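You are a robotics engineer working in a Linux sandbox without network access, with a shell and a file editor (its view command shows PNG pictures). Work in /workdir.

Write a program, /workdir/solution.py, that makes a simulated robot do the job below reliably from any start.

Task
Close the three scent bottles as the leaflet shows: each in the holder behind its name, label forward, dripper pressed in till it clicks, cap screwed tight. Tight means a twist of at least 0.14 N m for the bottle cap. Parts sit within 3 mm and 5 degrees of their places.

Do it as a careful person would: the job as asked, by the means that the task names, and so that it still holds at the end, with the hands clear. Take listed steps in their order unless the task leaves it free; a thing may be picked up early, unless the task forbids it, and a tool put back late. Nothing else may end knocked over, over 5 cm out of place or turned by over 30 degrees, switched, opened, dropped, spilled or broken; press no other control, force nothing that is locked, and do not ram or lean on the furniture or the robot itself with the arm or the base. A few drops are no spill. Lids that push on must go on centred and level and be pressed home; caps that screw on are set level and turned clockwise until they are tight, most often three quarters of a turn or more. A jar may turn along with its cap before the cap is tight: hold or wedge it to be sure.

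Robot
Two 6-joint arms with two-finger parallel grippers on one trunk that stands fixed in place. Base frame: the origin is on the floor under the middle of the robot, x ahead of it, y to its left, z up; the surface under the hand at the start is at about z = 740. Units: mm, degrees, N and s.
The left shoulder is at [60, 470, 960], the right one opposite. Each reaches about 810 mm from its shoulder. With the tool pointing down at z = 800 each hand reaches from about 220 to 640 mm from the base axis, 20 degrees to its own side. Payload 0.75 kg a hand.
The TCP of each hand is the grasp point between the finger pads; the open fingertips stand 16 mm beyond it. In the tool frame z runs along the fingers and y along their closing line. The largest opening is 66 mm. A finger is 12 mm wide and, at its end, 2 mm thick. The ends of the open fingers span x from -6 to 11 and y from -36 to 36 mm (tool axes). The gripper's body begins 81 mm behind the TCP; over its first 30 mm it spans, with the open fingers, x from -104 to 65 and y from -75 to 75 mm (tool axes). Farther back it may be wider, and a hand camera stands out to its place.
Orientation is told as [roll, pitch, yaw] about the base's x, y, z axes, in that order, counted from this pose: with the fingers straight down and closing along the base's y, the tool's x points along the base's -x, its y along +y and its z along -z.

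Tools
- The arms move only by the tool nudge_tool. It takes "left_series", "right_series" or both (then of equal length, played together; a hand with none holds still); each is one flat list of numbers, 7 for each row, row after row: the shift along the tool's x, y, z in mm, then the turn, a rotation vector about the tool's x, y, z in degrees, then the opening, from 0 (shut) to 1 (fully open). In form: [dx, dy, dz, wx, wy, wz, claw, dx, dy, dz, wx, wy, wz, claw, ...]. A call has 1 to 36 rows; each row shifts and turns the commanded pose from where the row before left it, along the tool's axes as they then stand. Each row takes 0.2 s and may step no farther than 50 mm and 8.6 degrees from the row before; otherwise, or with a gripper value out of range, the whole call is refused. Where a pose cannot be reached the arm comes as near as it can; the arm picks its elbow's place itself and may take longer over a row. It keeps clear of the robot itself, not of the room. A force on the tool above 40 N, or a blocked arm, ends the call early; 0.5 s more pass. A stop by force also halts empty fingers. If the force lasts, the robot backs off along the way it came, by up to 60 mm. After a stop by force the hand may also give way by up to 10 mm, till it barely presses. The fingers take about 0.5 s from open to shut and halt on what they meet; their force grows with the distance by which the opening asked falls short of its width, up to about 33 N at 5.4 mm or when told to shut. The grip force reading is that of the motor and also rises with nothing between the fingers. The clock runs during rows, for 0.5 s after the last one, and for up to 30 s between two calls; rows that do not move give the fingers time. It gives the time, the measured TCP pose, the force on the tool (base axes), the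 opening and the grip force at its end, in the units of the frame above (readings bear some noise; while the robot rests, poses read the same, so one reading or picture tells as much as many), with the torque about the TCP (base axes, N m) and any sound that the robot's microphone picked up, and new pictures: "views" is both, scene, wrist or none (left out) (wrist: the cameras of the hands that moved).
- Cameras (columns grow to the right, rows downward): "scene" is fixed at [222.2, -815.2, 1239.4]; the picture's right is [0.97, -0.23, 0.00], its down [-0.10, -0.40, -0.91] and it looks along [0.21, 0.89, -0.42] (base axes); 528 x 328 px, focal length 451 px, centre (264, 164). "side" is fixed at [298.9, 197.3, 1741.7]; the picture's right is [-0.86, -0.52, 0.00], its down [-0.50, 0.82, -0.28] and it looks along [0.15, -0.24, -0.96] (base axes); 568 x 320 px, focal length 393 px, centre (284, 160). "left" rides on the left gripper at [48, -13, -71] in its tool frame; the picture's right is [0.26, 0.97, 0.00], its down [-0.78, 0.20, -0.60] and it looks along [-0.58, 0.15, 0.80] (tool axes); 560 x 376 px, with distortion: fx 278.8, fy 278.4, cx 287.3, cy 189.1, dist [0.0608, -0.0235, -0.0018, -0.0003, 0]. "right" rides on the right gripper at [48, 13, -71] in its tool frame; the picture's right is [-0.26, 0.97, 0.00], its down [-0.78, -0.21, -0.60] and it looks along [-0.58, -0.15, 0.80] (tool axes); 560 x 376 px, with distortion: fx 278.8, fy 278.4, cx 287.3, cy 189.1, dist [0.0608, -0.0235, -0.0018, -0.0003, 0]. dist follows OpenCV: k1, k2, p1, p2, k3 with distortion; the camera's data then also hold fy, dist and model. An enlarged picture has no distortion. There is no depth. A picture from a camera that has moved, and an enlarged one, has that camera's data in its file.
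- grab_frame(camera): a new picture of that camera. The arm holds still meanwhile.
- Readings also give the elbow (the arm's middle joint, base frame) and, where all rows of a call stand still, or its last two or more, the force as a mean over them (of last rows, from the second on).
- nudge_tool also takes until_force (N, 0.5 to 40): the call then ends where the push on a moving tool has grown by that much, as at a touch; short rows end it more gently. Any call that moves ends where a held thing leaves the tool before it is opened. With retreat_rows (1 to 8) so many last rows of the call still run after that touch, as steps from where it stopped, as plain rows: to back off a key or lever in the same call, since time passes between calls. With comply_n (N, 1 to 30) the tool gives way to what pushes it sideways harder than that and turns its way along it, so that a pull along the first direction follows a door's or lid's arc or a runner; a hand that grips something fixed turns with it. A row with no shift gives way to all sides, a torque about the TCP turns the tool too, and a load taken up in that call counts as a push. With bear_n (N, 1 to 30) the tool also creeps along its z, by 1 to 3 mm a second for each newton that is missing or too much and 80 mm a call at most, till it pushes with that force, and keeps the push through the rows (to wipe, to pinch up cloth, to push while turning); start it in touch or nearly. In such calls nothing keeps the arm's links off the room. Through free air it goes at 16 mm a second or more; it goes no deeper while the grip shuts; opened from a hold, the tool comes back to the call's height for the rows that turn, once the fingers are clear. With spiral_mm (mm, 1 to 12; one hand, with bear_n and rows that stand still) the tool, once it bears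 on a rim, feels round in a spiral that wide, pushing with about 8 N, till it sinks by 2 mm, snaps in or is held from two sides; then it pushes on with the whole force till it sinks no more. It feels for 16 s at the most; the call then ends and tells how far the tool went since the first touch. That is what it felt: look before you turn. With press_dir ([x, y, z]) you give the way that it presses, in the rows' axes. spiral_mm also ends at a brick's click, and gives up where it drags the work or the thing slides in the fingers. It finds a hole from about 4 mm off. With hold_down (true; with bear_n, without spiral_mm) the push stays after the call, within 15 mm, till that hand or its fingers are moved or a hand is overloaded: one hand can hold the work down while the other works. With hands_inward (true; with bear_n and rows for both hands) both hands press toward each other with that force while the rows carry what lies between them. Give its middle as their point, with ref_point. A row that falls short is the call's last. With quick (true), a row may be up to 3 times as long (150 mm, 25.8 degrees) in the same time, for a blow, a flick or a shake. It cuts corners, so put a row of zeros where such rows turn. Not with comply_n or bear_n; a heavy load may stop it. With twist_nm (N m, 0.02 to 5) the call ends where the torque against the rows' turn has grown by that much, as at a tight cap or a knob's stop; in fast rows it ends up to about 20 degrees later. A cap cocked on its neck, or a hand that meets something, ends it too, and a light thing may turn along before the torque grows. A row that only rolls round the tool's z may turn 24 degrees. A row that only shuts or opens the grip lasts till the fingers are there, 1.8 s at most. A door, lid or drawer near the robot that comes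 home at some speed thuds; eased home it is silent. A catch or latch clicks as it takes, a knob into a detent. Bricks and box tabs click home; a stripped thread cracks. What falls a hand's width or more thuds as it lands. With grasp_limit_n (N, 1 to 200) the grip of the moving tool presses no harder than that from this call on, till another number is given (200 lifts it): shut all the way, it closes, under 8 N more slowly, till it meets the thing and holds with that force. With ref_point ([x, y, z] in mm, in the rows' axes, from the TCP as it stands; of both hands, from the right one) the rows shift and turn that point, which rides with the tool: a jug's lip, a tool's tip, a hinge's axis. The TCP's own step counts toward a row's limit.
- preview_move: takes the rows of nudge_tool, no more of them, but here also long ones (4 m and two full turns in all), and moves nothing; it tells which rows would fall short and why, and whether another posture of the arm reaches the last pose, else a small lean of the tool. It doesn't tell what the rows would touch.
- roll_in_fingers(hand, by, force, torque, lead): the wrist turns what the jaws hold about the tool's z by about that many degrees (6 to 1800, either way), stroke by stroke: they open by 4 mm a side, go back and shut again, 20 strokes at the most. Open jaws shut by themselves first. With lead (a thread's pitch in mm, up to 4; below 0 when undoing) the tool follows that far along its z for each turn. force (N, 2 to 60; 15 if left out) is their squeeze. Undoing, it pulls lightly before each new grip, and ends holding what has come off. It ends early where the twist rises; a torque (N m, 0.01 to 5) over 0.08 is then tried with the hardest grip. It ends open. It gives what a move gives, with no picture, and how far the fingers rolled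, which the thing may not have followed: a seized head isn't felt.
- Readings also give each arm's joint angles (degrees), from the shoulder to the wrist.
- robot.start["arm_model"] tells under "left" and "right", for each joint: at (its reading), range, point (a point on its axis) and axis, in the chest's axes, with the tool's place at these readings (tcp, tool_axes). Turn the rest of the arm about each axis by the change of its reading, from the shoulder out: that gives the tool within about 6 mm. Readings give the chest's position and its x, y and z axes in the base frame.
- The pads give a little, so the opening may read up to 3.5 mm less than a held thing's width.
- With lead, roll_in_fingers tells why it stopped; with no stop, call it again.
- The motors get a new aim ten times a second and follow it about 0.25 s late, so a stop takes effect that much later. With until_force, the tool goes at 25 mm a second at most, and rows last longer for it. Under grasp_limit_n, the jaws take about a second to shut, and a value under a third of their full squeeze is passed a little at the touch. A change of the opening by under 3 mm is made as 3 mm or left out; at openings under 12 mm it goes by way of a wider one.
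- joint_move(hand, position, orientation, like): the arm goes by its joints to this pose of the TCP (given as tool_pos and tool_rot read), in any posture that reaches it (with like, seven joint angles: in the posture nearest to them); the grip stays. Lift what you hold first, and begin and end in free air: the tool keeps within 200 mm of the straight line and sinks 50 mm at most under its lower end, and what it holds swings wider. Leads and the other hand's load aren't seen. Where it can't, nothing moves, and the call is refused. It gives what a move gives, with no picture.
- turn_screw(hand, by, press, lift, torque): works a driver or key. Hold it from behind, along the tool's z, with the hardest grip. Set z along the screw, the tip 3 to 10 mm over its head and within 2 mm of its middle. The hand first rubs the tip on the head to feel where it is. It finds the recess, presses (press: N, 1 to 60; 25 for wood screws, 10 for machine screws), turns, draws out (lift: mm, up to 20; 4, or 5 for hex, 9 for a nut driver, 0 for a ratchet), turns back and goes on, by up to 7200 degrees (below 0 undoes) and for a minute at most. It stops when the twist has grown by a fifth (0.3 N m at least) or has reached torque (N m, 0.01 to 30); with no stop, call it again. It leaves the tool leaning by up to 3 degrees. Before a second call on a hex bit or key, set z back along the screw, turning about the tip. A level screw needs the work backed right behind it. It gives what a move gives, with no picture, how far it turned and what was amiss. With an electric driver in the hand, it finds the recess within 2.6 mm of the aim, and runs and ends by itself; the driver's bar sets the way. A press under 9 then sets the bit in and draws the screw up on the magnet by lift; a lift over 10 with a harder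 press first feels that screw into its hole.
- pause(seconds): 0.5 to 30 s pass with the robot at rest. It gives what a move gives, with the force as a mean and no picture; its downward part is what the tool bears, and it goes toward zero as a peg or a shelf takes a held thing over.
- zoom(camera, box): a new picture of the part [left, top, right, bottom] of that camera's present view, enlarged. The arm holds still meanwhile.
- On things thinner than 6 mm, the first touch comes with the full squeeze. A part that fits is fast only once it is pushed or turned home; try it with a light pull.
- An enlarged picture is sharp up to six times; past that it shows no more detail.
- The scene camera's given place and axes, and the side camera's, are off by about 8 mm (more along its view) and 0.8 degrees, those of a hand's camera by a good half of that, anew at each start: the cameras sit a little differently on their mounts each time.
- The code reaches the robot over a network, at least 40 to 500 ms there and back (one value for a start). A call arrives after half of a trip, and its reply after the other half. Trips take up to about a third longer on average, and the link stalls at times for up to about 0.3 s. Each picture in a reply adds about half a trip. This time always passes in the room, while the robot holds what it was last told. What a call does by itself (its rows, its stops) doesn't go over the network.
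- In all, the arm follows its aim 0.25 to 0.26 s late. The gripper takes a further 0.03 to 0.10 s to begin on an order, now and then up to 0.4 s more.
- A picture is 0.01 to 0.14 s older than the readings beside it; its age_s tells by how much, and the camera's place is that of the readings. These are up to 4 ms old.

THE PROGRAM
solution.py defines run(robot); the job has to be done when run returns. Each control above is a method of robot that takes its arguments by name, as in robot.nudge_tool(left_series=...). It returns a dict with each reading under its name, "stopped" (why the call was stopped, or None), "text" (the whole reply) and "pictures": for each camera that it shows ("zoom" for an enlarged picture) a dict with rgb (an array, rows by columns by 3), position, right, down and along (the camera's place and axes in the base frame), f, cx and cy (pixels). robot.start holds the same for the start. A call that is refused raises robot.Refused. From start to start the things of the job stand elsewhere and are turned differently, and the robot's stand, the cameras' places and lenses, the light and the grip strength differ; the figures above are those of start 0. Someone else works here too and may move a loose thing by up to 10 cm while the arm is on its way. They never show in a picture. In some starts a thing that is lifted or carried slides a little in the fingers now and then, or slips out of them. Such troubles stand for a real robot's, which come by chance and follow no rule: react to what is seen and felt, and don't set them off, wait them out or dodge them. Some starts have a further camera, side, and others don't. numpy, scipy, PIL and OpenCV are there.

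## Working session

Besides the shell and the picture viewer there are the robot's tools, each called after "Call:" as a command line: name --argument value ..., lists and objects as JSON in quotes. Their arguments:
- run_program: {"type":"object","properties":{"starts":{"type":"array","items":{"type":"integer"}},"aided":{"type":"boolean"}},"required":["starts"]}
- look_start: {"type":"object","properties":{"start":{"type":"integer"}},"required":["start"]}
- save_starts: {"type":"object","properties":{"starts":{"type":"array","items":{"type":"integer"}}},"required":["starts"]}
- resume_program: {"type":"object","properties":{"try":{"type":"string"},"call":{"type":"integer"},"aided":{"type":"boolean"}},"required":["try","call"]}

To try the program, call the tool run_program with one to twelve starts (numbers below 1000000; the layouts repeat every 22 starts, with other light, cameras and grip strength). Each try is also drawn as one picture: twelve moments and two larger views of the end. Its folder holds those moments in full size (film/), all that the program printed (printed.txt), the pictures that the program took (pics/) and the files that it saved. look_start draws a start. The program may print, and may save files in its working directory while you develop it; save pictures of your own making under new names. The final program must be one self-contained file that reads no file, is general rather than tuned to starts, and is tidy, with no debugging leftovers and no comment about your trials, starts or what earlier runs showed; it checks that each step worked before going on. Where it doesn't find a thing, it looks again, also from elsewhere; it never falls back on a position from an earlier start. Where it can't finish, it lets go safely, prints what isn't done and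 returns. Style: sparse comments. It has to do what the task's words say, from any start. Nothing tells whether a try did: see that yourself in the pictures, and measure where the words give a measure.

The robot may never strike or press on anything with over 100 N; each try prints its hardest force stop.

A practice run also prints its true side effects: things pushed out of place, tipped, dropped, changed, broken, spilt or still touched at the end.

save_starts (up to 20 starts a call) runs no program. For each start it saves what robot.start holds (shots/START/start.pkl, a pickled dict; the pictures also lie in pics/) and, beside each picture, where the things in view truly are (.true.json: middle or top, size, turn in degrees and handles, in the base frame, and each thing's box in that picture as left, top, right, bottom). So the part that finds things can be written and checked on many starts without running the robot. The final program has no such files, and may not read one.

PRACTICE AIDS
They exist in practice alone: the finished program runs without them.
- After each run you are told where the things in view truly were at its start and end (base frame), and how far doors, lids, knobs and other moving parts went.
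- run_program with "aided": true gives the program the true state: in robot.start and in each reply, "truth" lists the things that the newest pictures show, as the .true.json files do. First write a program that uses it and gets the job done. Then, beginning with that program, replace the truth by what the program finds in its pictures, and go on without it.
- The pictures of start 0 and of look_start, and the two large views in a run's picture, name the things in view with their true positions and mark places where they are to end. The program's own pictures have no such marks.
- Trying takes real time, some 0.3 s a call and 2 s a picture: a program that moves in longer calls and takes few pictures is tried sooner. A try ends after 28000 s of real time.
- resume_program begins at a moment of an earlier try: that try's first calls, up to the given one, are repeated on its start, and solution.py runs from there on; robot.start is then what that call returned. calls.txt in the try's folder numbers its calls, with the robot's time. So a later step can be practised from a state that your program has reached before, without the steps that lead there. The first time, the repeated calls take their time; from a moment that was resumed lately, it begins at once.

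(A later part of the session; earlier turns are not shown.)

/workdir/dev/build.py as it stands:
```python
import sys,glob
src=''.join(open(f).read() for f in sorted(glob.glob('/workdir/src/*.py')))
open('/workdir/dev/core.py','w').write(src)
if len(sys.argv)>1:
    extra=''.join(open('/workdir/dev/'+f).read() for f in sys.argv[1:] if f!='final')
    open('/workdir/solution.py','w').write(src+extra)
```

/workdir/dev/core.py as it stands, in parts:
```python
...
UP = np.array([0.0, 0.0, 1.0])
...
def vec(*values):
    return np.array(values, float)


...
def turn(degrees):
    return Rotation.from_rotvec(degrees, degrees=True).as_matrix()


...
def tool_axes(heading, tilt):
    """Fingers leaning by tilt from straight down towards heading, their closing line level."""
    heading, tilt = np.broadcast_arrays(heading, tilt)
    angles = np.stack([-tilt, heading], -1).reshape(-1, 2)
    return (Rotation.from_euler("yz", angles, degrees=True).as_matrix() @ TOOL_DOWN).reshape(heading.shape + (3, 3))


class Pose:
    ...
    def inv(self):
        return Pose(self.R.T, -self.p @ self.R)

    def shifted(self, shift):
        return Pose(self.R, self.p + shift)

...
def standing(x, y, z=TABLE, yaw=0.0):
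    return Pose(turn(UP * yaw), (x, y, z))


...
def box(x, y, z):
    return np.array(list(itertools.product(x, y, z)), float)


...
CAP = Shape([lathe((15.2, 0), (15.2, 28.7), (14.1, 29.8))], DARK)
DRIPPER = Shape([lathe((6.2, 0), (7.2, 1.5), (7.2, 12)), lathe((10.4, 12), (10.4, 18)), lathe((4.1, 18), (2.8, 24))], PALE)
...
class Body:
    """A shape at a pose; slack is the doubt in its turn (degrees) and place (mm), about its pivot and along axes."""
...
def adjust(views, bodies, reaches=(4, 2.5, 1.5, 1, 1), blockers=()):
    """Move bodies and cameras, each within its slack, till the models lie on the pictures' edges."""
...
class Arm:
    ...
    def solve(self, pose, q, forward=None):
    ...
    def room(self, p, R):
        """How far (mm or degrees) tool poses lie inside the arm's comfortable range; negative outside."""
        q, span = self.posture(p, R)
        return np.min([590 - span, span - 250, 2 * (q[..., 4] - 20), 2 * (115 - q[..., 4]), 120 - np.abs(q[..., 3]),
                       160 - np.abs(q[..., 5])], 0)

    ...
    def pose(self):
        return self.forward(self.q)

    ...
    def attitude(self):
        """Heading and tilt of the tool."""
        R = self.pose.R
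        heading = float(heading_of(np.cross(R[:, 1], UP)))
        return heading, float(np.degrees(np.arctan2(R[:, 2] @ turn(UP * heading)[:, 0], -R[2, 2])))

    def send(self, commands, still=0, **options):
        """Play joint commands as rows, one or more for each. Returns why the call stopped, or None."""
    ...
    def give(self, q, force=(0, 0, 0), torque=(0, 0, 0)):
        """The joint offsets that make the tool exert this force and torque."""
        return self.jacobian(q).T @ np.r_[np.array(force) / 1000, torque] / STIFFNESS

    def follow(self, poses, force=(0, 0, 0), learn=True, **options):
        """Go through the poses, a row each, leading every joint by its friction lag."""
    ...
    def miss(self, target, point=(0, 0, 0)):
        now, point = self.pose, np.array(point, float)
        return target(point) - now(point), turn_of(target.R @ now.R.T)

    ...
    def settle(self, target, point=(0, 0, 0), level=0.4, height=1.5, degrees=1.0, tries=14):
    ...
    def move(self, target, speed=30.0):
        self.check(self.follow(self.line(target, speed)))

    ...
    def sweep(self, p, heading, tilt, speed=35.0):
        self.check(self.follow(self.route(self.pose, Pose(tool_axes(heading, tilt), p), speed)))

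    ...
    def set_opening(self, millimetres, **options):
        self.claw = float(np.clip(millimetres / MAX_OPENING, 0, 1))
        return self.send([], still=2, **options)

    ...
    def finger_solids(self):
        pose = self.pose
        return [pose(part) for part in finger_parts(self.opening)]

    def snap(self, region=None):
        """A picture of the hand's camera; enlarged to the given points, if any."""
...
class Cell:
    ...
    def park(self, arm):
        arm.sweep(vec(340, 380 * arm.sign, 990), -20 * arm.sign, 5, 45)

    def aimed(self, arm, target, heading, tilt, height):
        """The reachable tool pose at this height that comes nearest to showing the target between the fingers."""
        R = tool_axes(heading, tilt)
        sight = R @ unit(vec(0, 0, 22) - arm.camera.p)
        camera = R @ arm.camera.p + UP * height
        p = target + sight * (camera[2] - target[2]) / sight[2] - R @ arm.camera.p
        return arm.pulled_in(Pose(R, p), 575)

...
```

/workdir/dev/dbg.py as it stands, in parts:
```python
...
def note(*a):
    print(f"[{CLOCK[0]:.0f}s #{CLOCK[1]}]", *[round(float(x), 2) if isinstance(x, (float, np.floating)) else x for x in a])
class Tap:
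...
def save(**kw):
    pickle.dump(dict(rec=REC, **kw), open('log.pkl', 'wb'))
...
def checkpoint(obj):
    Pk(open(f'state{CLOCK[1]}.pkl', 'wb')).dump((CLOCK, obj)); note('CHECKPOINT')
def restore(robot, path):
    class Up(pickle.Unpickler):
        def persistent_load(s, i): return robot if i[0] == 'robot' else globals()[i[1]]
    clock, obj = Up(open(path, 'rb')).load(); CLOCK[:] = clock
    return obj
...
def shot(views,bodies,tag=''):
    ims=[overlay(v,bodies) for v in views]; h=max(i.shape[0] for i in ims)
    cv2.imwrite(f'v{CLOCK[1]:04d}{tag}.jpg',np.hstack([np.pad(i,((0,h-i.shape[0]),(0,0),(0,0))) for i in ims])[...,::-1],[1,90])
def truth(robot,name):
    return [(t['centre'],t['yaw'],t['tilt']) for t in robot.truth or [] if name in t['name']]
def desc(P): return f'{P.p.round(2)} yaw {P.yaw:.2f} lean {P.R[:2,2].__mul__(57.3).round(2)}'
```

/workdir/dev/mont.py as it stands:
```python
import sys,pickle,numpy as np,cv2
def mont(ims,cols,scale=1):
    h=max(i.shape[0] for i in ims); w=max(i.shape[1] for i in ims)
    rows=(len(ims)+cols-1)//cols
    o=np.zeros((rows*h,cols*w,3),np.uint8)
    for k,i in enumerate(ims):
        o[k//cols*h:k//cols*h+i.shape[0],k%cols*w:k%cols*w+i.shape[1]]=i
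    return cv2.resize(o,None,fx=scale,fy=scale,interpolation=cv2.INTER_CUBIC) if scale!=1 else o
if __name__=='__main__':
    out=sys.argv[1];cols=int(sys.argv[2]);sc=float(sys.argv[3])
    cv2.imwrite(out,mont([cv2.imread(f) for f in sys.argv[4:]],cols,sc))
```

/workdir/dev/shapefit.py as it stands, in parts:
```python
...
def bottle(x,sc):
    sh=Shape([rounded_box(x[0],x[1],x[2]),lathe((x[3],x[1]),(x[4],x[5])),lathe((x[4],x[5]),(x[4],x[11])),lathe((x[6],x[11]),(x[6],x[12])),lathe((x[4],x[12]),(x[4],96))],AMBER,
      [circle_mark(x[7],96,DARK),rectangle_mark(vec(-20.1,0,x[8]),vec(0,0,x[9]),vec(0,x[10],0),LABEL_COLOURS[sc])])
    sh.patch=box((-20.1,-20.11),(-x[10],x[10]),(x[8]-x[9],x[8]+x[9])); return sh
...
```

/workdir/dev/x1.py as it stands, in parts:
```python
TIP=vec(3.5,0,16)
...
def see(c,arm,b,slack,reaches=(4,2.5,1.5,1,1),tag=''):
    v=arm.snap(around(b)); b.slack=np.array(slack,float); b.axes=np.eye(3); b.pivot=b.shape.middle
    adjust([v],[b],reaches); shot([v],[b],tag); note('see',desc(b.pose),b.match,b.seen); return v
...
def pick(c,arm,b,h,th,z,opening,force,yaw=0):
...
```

View /workdir/start0/pics/000_scene.png

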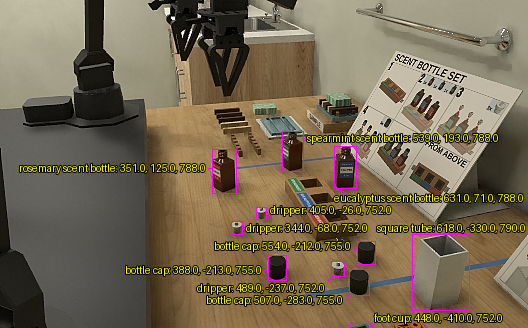

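```bash
cd /workdir && cat > dev/t5.py <<'EOF'
def both(c,arm,b,w,bottle,zone,blockers):
    b.pose=arm.pose@arm.grasp; b.slack=vec(.5,4,.01,1.5,.4,1.5); b.axes=arm.pose.R; b.pivot=arm.grasp.inv()(TIP)
    vs=[arm.snap(zone)]; b.pose=arm.pose@arm.grasp
    vs.append(w.snap(zone)); vs[1].slack=vec(.4,.4,.4,1.5,1.5,1.5); vs[1].screens+=arm.finger_solids(); vs[0].slack=vec(.2,.2,.2,.5,.5,.5)
    before=b.pose; bottle.slack=vec(.3,.3,.5,1,1,.3); bottle.axes=np.eye(3)
    adjust(vs,[b,bottle],(3,2,1.5,1,.7),blockers); shot(vs,[b,bottle]); arm.grasp=arm.pose.inv()@b.pose
    note('both',(bottle.pose.inv()@b.pose).p,desc(b.pose),'moved',b.pose.p-before.p,round(b.match,2),b.seen,desc(bottle.pose),round(bottle.match,2),'grip',arm.opening,arm.grip)
def run(robot):
    robot=Tap(robot);c=restore(robot,'/workdir/runs/011_start0/state222.pkl');L,R=c.arms
    try:
        c.park(L)
        arm,w=R,L; bot=c.B[2]
        d=Body(DRIPPER,standing(489,-240,740))
        pick(c,arm,d,30,28,14,40,30)
        h=37
        def goal(z):
            G=Pose(np.eye(3),bot.pose(UP*96)+UP*z)
            T=Pose(tool_axes(h,28),(0,0,0)); Rb=T.R@arm.grasp.R
            fix=turn(np.degrees(np.cross(Rb[:,2],UP))); TR=fix@T.R
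            return Pose(TR,G.p-TR@arm.grasp.p)
        arm.move(arm.pose.shifted(UP*110),15)
        arm.move(goal(20),20); arm.move(goal(8),8)
        W=c.aimed(w,bot.pose(UP*100),-60,50,905);w.sweep(W.p+UP*40,-60,50);w.move(W)
        zone=bot.pose(box((-25,25),(-25,25),(55,135)))
        blockers=[c.B[0]]
        both(c,arm,d,w,bot,zone,blockers)
        arm.settle(goal(5),arm.grasp.p,.3,1,.6);both(c,arm,d,w,bot,zone,blockers)
        arm.settle(goal(4),arm.grasp.p,.3,1,.6)
        for dz in(-3,-8):
            T=goal(dz);arm.move(T,2);note('down',dz,*arm.miss(T,arm.grasp.p),arm.force,arm.torque);both(c,arm,d,w,bot,zone,blockers)
        for F in (4,8,12,16,20,24,28,32):
            T=goal(-12);q=arm.solve(T,arm.q)
            st=arm.send([q+arm.give(q,(0,0,-F))],still=2);note('press',F,st,*arm.miss(T,arm.grasp.p),arm.force,arm.torque)
            if F%8==0: both(c,arm,d,w,bot,zone,blockers)
        arm.send([arm.q.copy()],still=2);both(c,arm,d,w,bot,zone,blockers)
        arm.set_opening(40);arm.move(arm.pose.shifted(UP*50),10);see(c,w,d,(1,1,0,1,1,2));note(truth(robot,'dripper'))
        checkpoint(c)
    except Exception: traceback.print_exc(file=__import__('sys').stdout)
    save()
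EOF
python3 dev/build.py dbg.py x1.py t5.py
```

```text
(no output)
```

Call:
resume_program --try "011_start0" --call 222 --aided true

```text
start 0: the program ran to its end; ended at 380 s after 104 calls; force stops 0; side effects: none; picture: runs/012_start0/film.png
truly, at the start (base frame, mm): spearmint scent bottle middle [539.0, 193.0, 788.0], turned -77.0 degrees; eucalyptus scent bottle middle [631.0, 71.0, 788.0], turned -12.0 degrees; rosemary scent bottle middle [351.0, 125.0, 788.0], turned -63.0 degrees; dripper middle [405.0, -26.0, 752.0], turned -77.0 degrees; bottle cap middle [388.0, -213.0, 755.0], turned 76.0 degrees; dripper middle [344.0, -68.0, 752.0], turned 115.0 degrees; bottle cap middle [554.0, -212.0, 755.0], turned 72.0 degrees; dripper middle [489.0, -237.0, 752.0], turned 102.0 degrees; bottle cap middle [507.0, -283.0, 755.0], turned 104.0 degrees; foot cup middle [448.0, -410.0, 752.0], turned -86.0 degrees; square tube middle [618.0, -330.0, 790.0], turned -87.0 degrees
truly, at the end (base frame, mm): spearmint scent bottle middle [538.0, 42.0, 796.0], turned -89.0 degrees; eucalyptus scent bottle middle [631.0, 71.0, 788.0], turned -12.0 degrees; rosemary scent bottle middle [538.0, -102.0, 796.0], turned -90.0 degrees; dripper middle [405.0, -26.0, 752.0], turned -77.0 degrees; bottle cap middle [388.0, -213.0, 755.0], turned 76.0 degrees; dripper middle [344.0, -68.0, 752.0], turned 115.0 degrees; bottle cap middle [554.0, -212.0, 755.0], turned 72.0 degrees; dripper middle [538.0, -102.0, 844.0], turned 112.0 degrees; bottle cap middle [507.0, -283.0, 755.0], turned 104.0 degrees; square tube middle [618.0, -330.0, 790.0], turned -87.0 degrees; pattern screen middle [543.0, -395.0, 750.0], turned -96.0 degrees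; notched rail middle [423.0, 355.0, 750.0], turned -90.0 degrees; notched rail middle [475.0, 355.0, 750.0], turned -90.0 degrees; foot cup middle [448.0, -410.0, 752.0], turned -86.0 degrees; scent bottle leaflet middle [819.0, 77.0, 873.0], turned -85.0 degrees; light slat middle [448.0, 478.0, 749.0], turned 0.0 degrees
 yaw 6.35 lean [0.2  0.07] moved [-0.17 -0.12  3.29] 0.45 81 [ 538.04 -104.92  748.61] yaw 0.34 lean [-0.29  0.19] 0.84 grip 18.9 33.0
[346s #289] down -8 [-1.22 -0.68 -0.98] [0.05 0.14 0.02] [2.  1.  7.8] [-0.29  0.28 -0.02]
[349s #293] both [ 2.97  2.03 88.75] [ 541.13 -102.35  837.39] yaw 6.69 lean [-0.72 -0.3 ] moved [ 2.26  1.59 -0.22] 0.51 71 [ 538.44 -104.91  748.65] yaw 0.21 lean [-0.17  0.34] 0.76 grip 18.9 33.5
[350s #294] press 4 None [-2.04 -1.63 -4.08] [-0.42  0.27  0.07] [ 6.9  4.6 10.3] [-0.06 -0.04 -0.01]
[351s #295] TEXT nudge_tool ['heard: snap']
[351s #295] press 8 None [-1.2  -0.93 -3.46] [-0.24  0.14 -0.08] [ 4.6  4.6 10.2] [ 0.07 -0.41  0.02]
[354s #299] both [ 3.24  2.32 88.52] [ 540.66 -102.48  837.11] yaw 6.68 lean [-4.68 -3.66] moved [1.4  0.93 1.01] 0.47 71 [ 537.85 -105.14  748.58] yaw 0.49 lean [-0.27  0.2 ] 0.8 grip 18.9 32.5
[356s #300] press 12 None [ 1.07  1.57 -4.14] [-0.13  0.27 -0.03] [-3.2 -2.2 13.4] [ 0.31 -0.44 -0.02]
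[357s #301] press 16 None [ 1.9   2.09 -4.53] [ 0.31 -0.01  0.09] [ 2.3  2.2 18.1] [ 0.13 -0.19 -0.01]
[359s #305] both [-0.4   0.17 88.46] [ 535.93 -106.23  836.9 ] yaw 6.72 lean [1.46 1.34] moved [ 0.54  0.64 -0.2 ] 0.31 78 [ 536.92 -106.44  748.44] yaw 0.75 lean [-0.38  0.03] 0.53 grip 18.9 33.0
[361s #306] press 20 None [ 1.73  1.09 -4.02] [ 0.64 -0.49 -0.  ] [17.6 13.6 26. ] [-0.17  0.04  0.02]
[362s #307] press 24 None [ 2.33  1.34 -4.  ] [ 0.79 -0.39 -0.43] [11.6  9.5 28.4] [ 0.22 -0.36  0.02]
[365s #311] both [ 0.4   0.44 86.82] [ 535.3  -106.79  835.25] yaw 7.15 lean [-3.86 -2.47] moved [ 1.52  1.03 -1.09] 0.43 71 [ 535.74 -106.94  748.43] yaw 1.02 lean [-0.55 -0.19] 0.44 grip 18.9 33.5
[366s #312] press 28 None [ 4.22  4.34 -2.56] [ 0.98 -0.29 -0.27] [-3.6 -2.6 23.1] [ 0.39 -0.55  0.04]
[368s #313] press 32 None [ 4.51  4.83 -2.34] [ 1.09 -0.44 -0.26] [ 0.3  2.  30.1] [ 0.34 -0.48  0.01]
[370s #317] both [-6.13 -6.63 85.08] [ 529.82 -112.7   833.58] yaw 7.02 lean [-1.68 -0.48] moved [-0.51 -0.52 -1.2 ] 0.57 66 [ 536.62 -105.64  748.59] yaw 0.97 lean [-0.53 -0.22] 0.24 grip 18.9 33.0
[374s #322] both [-6.64 -6.38 86.56] [ 529.58 -112.07  835.18] yaw 6.99 lean [-4.93 -3.12] moved [-0.43 -0.25  0.81] 0.73 63 [ 536.83 -105.11  748.71] yaw 0.97 lean [-0.48 -0.32] 0.29 grip 18.9 32.9
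[380s #326] see [ 529.95 -111.98  836.99] yaw 6.99 lean [-4.89 -3.07] 0.17 76
[380s #326] [([405.0, -26.0, 752.0], -77.0, 0), ([344.0, -68.0, 752.0], 115.0, 0), ([538.0, -102.0, 844.0], 112.0, 0)]
[380s #326] CHECKPOINT
```

```bash
cd /workdir && head -20 runs/012_start0/printed.txt; ls runs/012_start0; cd runs/012_start0; python3 ../../dev/mont.py /tmp/m.png 2 0.9 $(ls v*.jpg | sed -n '1,5p') ; python3 ../../dev/mont.py /tmp/m2.png 1 1.2 $(ls v*.jpg | sed -n '6,9p')
```

```text
[282s #228] see [ 489.78 -240.4   741.07] yaw 0.00 lean [0. 0.] 0.99 100
[286s #231] see [ 490.03 -240.66  740.79] yaw 0.00 lean [0. 0.] 0.89 78
[294s #240] settled 9 [-0.1  -0.11  0.36] [ 0.17 -0.36  0.05]
[295s #242] see [ 489.87 -240.4   740.82] yaw 0.00 lean [0. 0.] 0.94 81
[298s #245] hand [ 491.07 -241.57  741.06] yaw -0.10 lean [-0.88 -0.15] moved [ 0.48 -0.08  0.29] 1.0 52 [] grip 18.9 32.8
[301s #248] hand [ 489.54 -240.03  750.85] yaw -0.43 lean [-0.28 -0.64] moved [-0.04 -0.01  0.02] 0.87 51 [] grip 18.9 32.8
[317s #257] both [ -0.72   1.29 100.1 ] [ 536.24 -103.13  848.9 ] yaw 6.74 lean [0.49 0.11] moved [ 0.22  0.03 -0.15] 0.81 91 [ 537.52 -104.91  748.81] yaw 0.31 lean [-0.31  0.28] 0.87 grip 18.9 32.9
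[324s #265] settled 8 [ 0.4  -0.2   0.85] [ 0.46 -0.5   0.07]
[327s #269] both [ -0.31   0.38 100.45] [ 536.77 -104.07  849.2 ] yaw 6.66 lean [0.42 0.44] moved [0.02 0.01 0.04] 0.88 91 [ 537.62 -104.9   748.76] yaw 0.34 lean [-0.31  0.26] 0.86 grip 18.9 32.6
[339s #283] unsettled [-0.51 -0.8  -0.03] [-0.04 -0.03 -0.08]
[341s #284] down -3 [-0.46  0.41  1.07] [-0.08 -0.01  0.38] [-0.9  0.   2.7] [-0.13  0.23 -0.01]
[344s #288] both [-0.33 -0.37 94.99] [ 537.23 -104.98  843.59] yaw 6.35 lean [0.2  0.07] moved [-0.17 -0.12  3.29] 0.45 81 [ 538.04 -104.92  748.61] yaw 0.34 lean [-0.29  0.19] 0.84 grip 18.9 33.0
[346s #289] down -8 [-1.22 -0.68 -0.98] [0.05 0.14 0.02] [2.  1.  7.8] [-0.29  0.28 -0.02]
[349s #293] both [ 2.97  2.03 88.75] [ 541.13 -102.35  837.39] yaw 6.69 lean [-0.72 -0.3 ] moved [ 2.26  1.59 -0.22] 0.51 71 [ 538.44 -104.91  748.65] yaw 0.21 lean [-0.17  0.34] 0.76 grip 18.9 33.5
[350s #294] press 4 None [-2.04 -1.63 -4.08] [-0.42  0.27  0.07] [ 6.9  4.6 10.3] [-0.06 -0.04 -0.01]
[351s #295] TEXT nudge_tool ['heard: snap']
[351s #295] press 8 None [-1.2  -0.93 -3.46] [-0.24  0.14 -0.08] [ 4.6  4.6 10.2] [ 0.07 -0.41  0.02]
[354s #299] both [ 3.24  2.32 88.52] [ 540.66 -102.48  837.11] yaw 6.68 lean [-4.68 -3.66] moved [1.4  0.93 1.01] 0.47 71 [ 537.85 -105.14  748.58] yaw 0.49 lean [-0.27  0.2 ] 0.8 grip 18.9 32.5
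[356s #300] press 12 None [ 1.07  1.57 -4.14] [-0.13  0.27 -0.03] [-3.2 -2.2 13.4] [ 0.31 -0.44 -0.02]
[357s #301] press 16 None [ 1.9   2.09 -4.53] [ 0.31 -0.01  0.09] [ 2.3  2.2 18.1] [ 0.13 -0.19 -0.01]
calls.txt
film
film.png
log.pkl
pics
printed.txt
solution.py
state326.pkl
v0228.jpg
v0231.jpg
v0242.jpg
v0245.jpg
v0248.jpg
v0257.jpg
v0269.jpg
v0288.jpg
v0293.jpg
v0299.jpg
v0305.jpg
v0311.jpg
v0317.jpg
v0322.jpg
v0326.jpg
```

View /tmp/m.png

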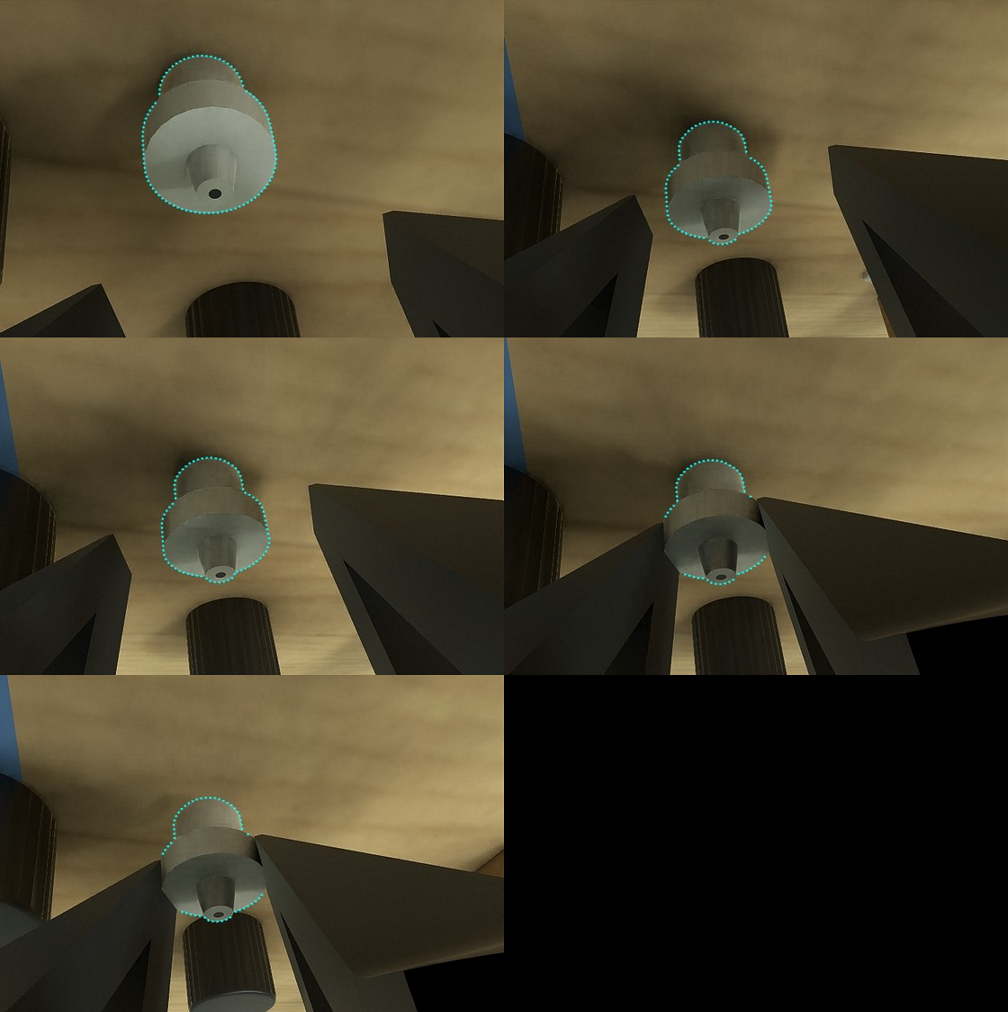

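View /tmp/m2.png

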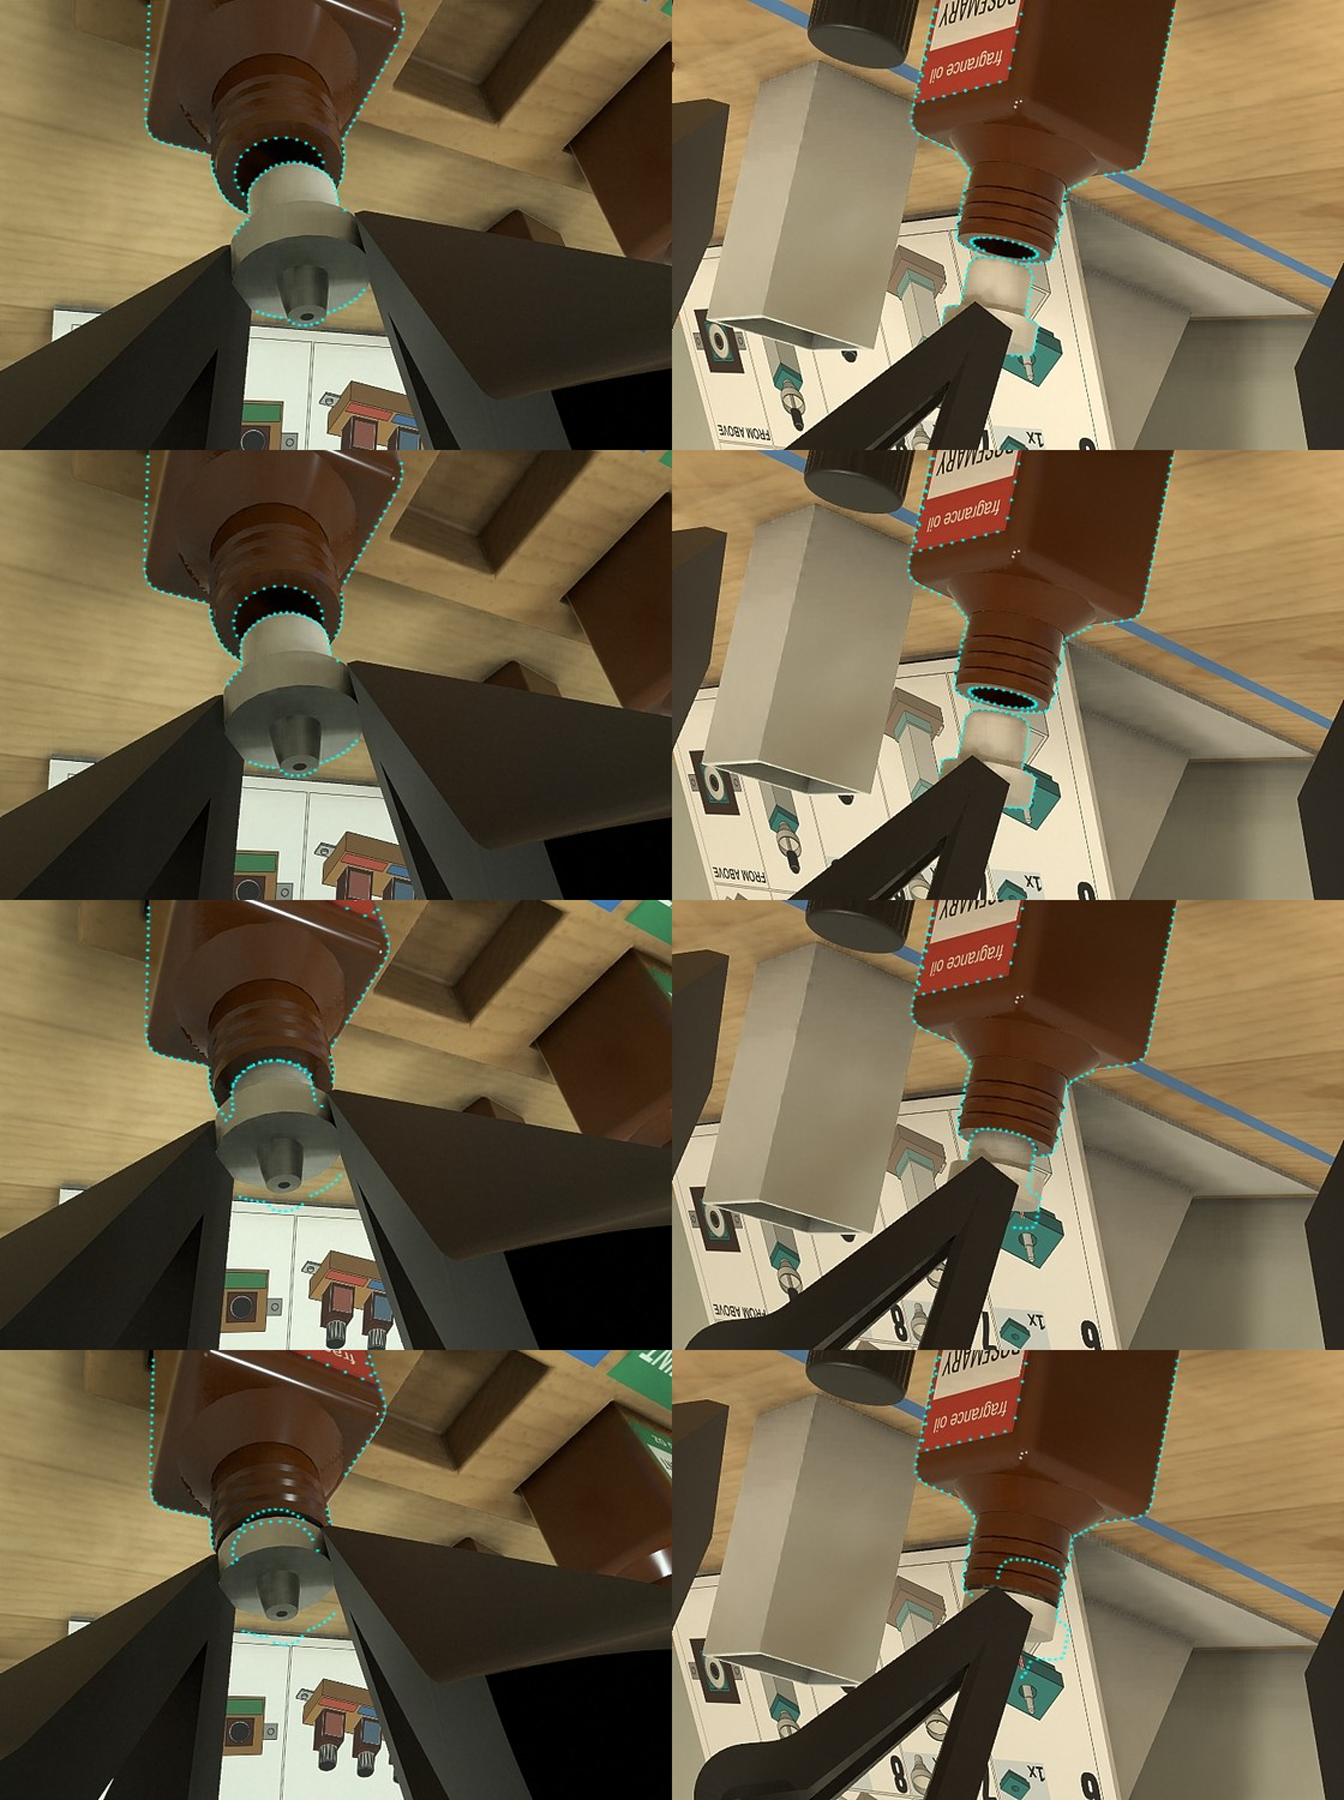

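```bash
cd /workdir
cat >> dev/x1.py <<'EOF'
def both(c,arm,b,w,bottle,zone,blockers,update=True):
    b.pose=arm.pose@arm.grasp; b.slack=vec(.5,4,.01,1.5,.4,1.5); b.axes=arm.pose.R; b.pivot=arm.grasp.inv()(TIP)
    vs=[arm.snap(zone)]; b.pose=arm.pose@arm.grasp
    vs.append(w.snap(zone)); vs[1].slack=vec(.4,.4,.4,1.5,1.5,1.5); vs[1].screens+=arm.finger_solids(); vs[0].slack=vec(.2,.2,.2,.5,.5,.5)
    before=b.pose; bottle.slack=vec(.3,.3,.5,1,1,.3); bottle.axes=np.eye(3); keep=bottle.pose
    adjust(vs,[b,bottle],(3,2,1.5,1,.7),blockers); shot(vs,[b,bottle])
    note('both',(bottle.pose.inv()@b.pose).p,desc(b.pose),'moved',b.pose.p-before.p,round(b.match,2),b.seen,desc(bottle.pose),round(bottle.match,2),'grip',arm.opening,arm.grip)
    if update: arm.grasp=arm.pose.inv()@b.pose
    else: bottle.pose=keep
EOF
cat > dev/t6.py <<'EOF'
def run(robot):
    robot=Tap(robot);c=restore(robot,'/workdir/runs/012_start0/state326.pkl');L,R=c.arms
    try:
        arm,w=R,L; bot=c.B[2]; bot.pose=standing(537.7,-104.9,748.7)
        d=Body(CAP,standing(554,-215,740))
        pick(c,arm,d,27,28,12,48,25)
        TH=28
        hs=np.arange(-60,140,5.);rooms=arm.room(bot.pose(UP*100)+UP*14,tool_axes(hs,TH));note('rooms',dict(zip(hs.astype(int).tolist(),rooms.round().astype(int).tolist())))
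        ok=hs[rooms>10];h=min(ok.max(),85);h1=max(ok.min(),-10)
        def goal(z,h):
            G=Pose(np.eye(3),bot.pose(UP*z))
            T=Pose(tool_axes(h,TH),(0,0,0)); Rb=T.R@arm.grasp.R
            fix=turn(np.degrees(np.cross(Rb[:,2],UP))); TR=fix@T.R
            return Pose(TR,G.p-TR@arm.grasp.p)
        arm.move(arm.pose.shifted(UP*130),15)
        arm.move(goal(125,h),20); arm.move(goal(115,h),8)
        zone=bot.pose(box((-25,25),(-25,25),(55,145)))
        blockers=[c.B[0]]
        both(c,arm,d,w,bot,zone,blockers)
        arm.settle(goal(112,h),arm.grasp.p,.4,1,.6);both(c,arm,d,w,bot,zone,blockers)
        for z in(100,92,86,82,78):
            T=goal(z,h);arm.move(T,3);note('down',z,*arm.miss(T,arm.grasp.p),arm.force,arm.torque)
            if z<90: both(c,arm,d,w,bot,zone,blockers,False)
        checkpoint(c)
        tight=False
        for stroke in range(7):
            z=(bot.pose.inv()@arm.pose@arm.grasp).p[2]
            for a in np.arange(h,h1+5,-15):
                st=arm.follow([goal(z-1,x) for x in a-np.arange(1,6)*3],(0,0,-4),learn=False,twist_nm=0.25)
                P=bot.pose.inv()@arm.pose@arm.grasp;z=P.p[2]
                note('turn',stroke,a-15,st,P.p,round(arm.attitude[0],1),arm.force,arm.torque,arm.command-arm.q)
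                if st: tight=True;break
            both(c,arm,d,w,bot,zone,blockers,False)
            if tight: break
            arm.send([arm.q.copy()]);arm.set_opening(46)
            arm.follow([goal(z,x) for x in np.linspace(a-15,h,14)[1:]]);arm.settle(goal(z,h),arm.grasp.p,1,1.5,1.5,4)
            arm.set_opening(0)
        checkpoint(c)
    except Exception: traceback.print_exc(file=__import__('sys').stdout)
    save()
EOF
python3 dev/build.py dbg.py x1.py t6.py
```

```text
(no output)
```

Call:
resume_program --try "012_start0" --call 326 --aided true

```text
start 0: the program ran to its end; ended at 608 s after 172 calls; force stops 0; side effects: sb cap1 is still touched; picture: runs/013_start0/film.png
truly, at the start (base frame, mm): spearmint scent bottle middle [539.0, 193.0, 788.0], turned -77.0 degrees; eucalyptus scent bottle middle [631.0, 71.0, 788.0], turned -12.0 degrees; rosemary scent bottle middle [351.0, 125.0, 788.0], turned -63.0 degrees; dripper middle [405.0, -26.0, 752.0], turned -77.0 degrees; bottle cap middle [388.0, -213.0, 755.0], turned 76.0 degrees; dripper middle [344.0, -68.0, 752.0], turned 115.0 degrees; bottle cap middle [554.0, -212.0, 755.0], turned 72.0 degrees; dripper middle [489.0, -237.0, 752.0], turned 102.0 degrees; bottle cap middle [507.0, -283.0, 755.0], turned 104.0 degrees; foot cup middle [448.0, -410.0, 752.0], turned -86.0 degrees; square tube middle [618.0, -330.0, 790.0], turned -87.0 degrees
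truly, at the end (base frame, mm): spearmint scent bottle middle [538.0, 42.0, 796.0], turned -89.0 degrees; eucalyptus scent bottle middle [631.0, 71.0, 788.0], turned -12.0 degrees; rosemary scent bottle middle [539.0, -102.0, 796.0], turned -90.0 degrees; dripper middle [405.0, -26.0, 752.0], turned -77.0 degrees; bottle cap middle [388.0, -213.0, 755.0], turned 76.0 degrees; dripper middle [344.0, -68.0, 752.0], turned 115.0 degrees; bottle cap middle [539.0, -102.0, 845.0], turned -151.0 degrees; dripper middle [539.0, -102.0, 844.0], turned 111.0 degrees; bottle cap middle [507.0, -283.0, 755.0], turned 104.0 degrees; square tube middle [618.0, -330.0, 790.0], turned -87.0 degrees; pattern screen middle [543.0, -395.0, 750.0], turned -96.0 degrees; scent bottle leaflet middle [819.0, 77.0, 873.0], turned -85.0 degrees; notched rail middle [423.0, 355.0, 750.0], turned -90.0 degrees; foot cup middle [448.0, -410.0, 752.0], turned -86.0 degrees; notched rail middle [475.0, 355.0, 750.0], turned -90.0 degrees; light slat middle [448.0, 478.0, 749.0], turned 0.0 degrees
6  0.11] [ 0.06  0.94  0.1   0.41  0.42 -0.15]
[552s #459] turn 4 -5 None [-0.97  0.75 81.07] -6.0 [-4.3 -7.4  4. ] [ 0.24 -0.27  0.18] [ 0.18  0.72  0.59  0.24 -0.15 -0.01]
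[555s #463] both [-0.33  0.07 84.57] [ 536.44 -105.21  833.19] yaw -33.30 lean [-1.09 -0.09] moved [ 0.57 -0.25  3.33] 0.9 88 [ 536.89 -105.04  748.62] yaw 0.03 lean [-0.08 -0.16] 0.83 grip 27.9 22.3
[562s #467] settled 1 [ 0.16 -0.78  0.32] [ 0.07 -0.27 -0.04]
[565s #469] turn 5 70 None [-1.05  0.02 81.01] 70.5 [14.8  8.9  0.3] [0.08 0.23 0.13] [-0.24 -1.28  0.69 -0.49 -0.06  0.15]
[567s #470] turn 5 55 None [-0.65 -0.08 80.65] 55.3 [13.1  8.4  1.2] [-0.15  0.37  0.15] [-0.07 -1.66  1.34 -0.17 -0.76 -0.03]
[569s #471] turn 5 40 None [-0.74  0.12 80.36] 40.0 [14.2  9.1 -0.7] [-0.08  0.2   0.05] [ 0.01 -1.74  1.47 -0.14 -0.96  0.07]
[570s #472] turn 5 25 None [-0.77  0.16 80.31] 24.7 [-7.1 -8.2  4.8] [ 0.13 -0.15  0.06] [ 0.07  0.87  0.42 -0.02  0.15  0.18]
[572s #473] turn 5 10 None [-0.9   0.09 80.07] 9.4 [-8.7 -9.4  4.8] [ 0.21 -0.24  0.1 ] [ 0.17  0.82  0.5  -0.02 -0.06  0.28]
[574s #474] turn 5 -5 None [-0.75  0.36 79.87] -5.9 [-7.7 -9.9  4.3] [ 0.18 -0.16  0.16] [ 0.22  0.73  0.68  0.23 -0.27  0.22]
[576s #478] both [-0.21  0.12 83.65] [ 536.54 -105.67  832.22] yaw -33.36 lean [-1.07  0.04] moved [ 0.34 -0.15  3.61] 0.9 89 [ 536.89 -105.54  748.57] yaw 0.34 lean [-0.1  -0.18] 0.86 grip 29.1 22.8
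[582s #481] settled 0 [-0.75 -0.51 -0.1 ] [-0.19  0.19  0.16]
[587s #483] turn 6 70 None [-0.06  0.28 80.22] 70.6 [14.6  7.7  0.5] [0.07 0.28 0.16] [-0.24 -1.64  1.32 -0.23 -0.48 -0.03]
[589s #484] turn 6 55 None [-0.33 -0.2  80.16] 55.2 [13.5  8.3  0.4] [-0.1   0.26  0.09] [-0.05 -1.61  1.27 -0.18 -0.63 -0.09]
[591s #485] turn 6 40 None [-0.4   0.18 80.02] 39.9 [13.8  8.2 -0.4] [-0.19  0.21  0.04] [-0.14 -1.67  1.31  0.52 -0.66 -0.47]
[592s #486] turn 6 25 None [-0.74 -0.47 79.87] 24.6 [-8.4 -8.6  4.8] [ 0.06 -0.17  0.08] [ 0.16  0.74  0.75 -0.3  -0.3   0.39]
[594s #487] turn 6 10 None [-0.87  0.15 79.53] 9.2 [-7.5 -9.9  3.5] [ 0.14 -0.19  0.11] [ 0.02  0.65  0.77  0.42 -0.36 -0.13]
[596s #488] turn 6 -5 None [-0.62  0.23 79.15] -6.0 [-7.  -9.8  3.7] [ 0.16 -0.32  0.12] [ 0.27  0.49  1.18 -0.07 -0.68  0.52]
[598s #492] both [-0.52  0.07 82.05] [ 536.47 -105.61  830.81] yaw -33.46 lean [-1.9   0.21] moved [ 0.1  -0.14  2.84] 0.86 91 [ 537.08 -105.46  748.75] yaw 0.33 lean [-0.07 -0.15] 0.74 grip 27.9 23.1
[606s #497] settled 2 [-1.03 -0.12 -0.9 ] [-0.01 -0.02 -0.31]
[607s #498] CHECKPOINT
```

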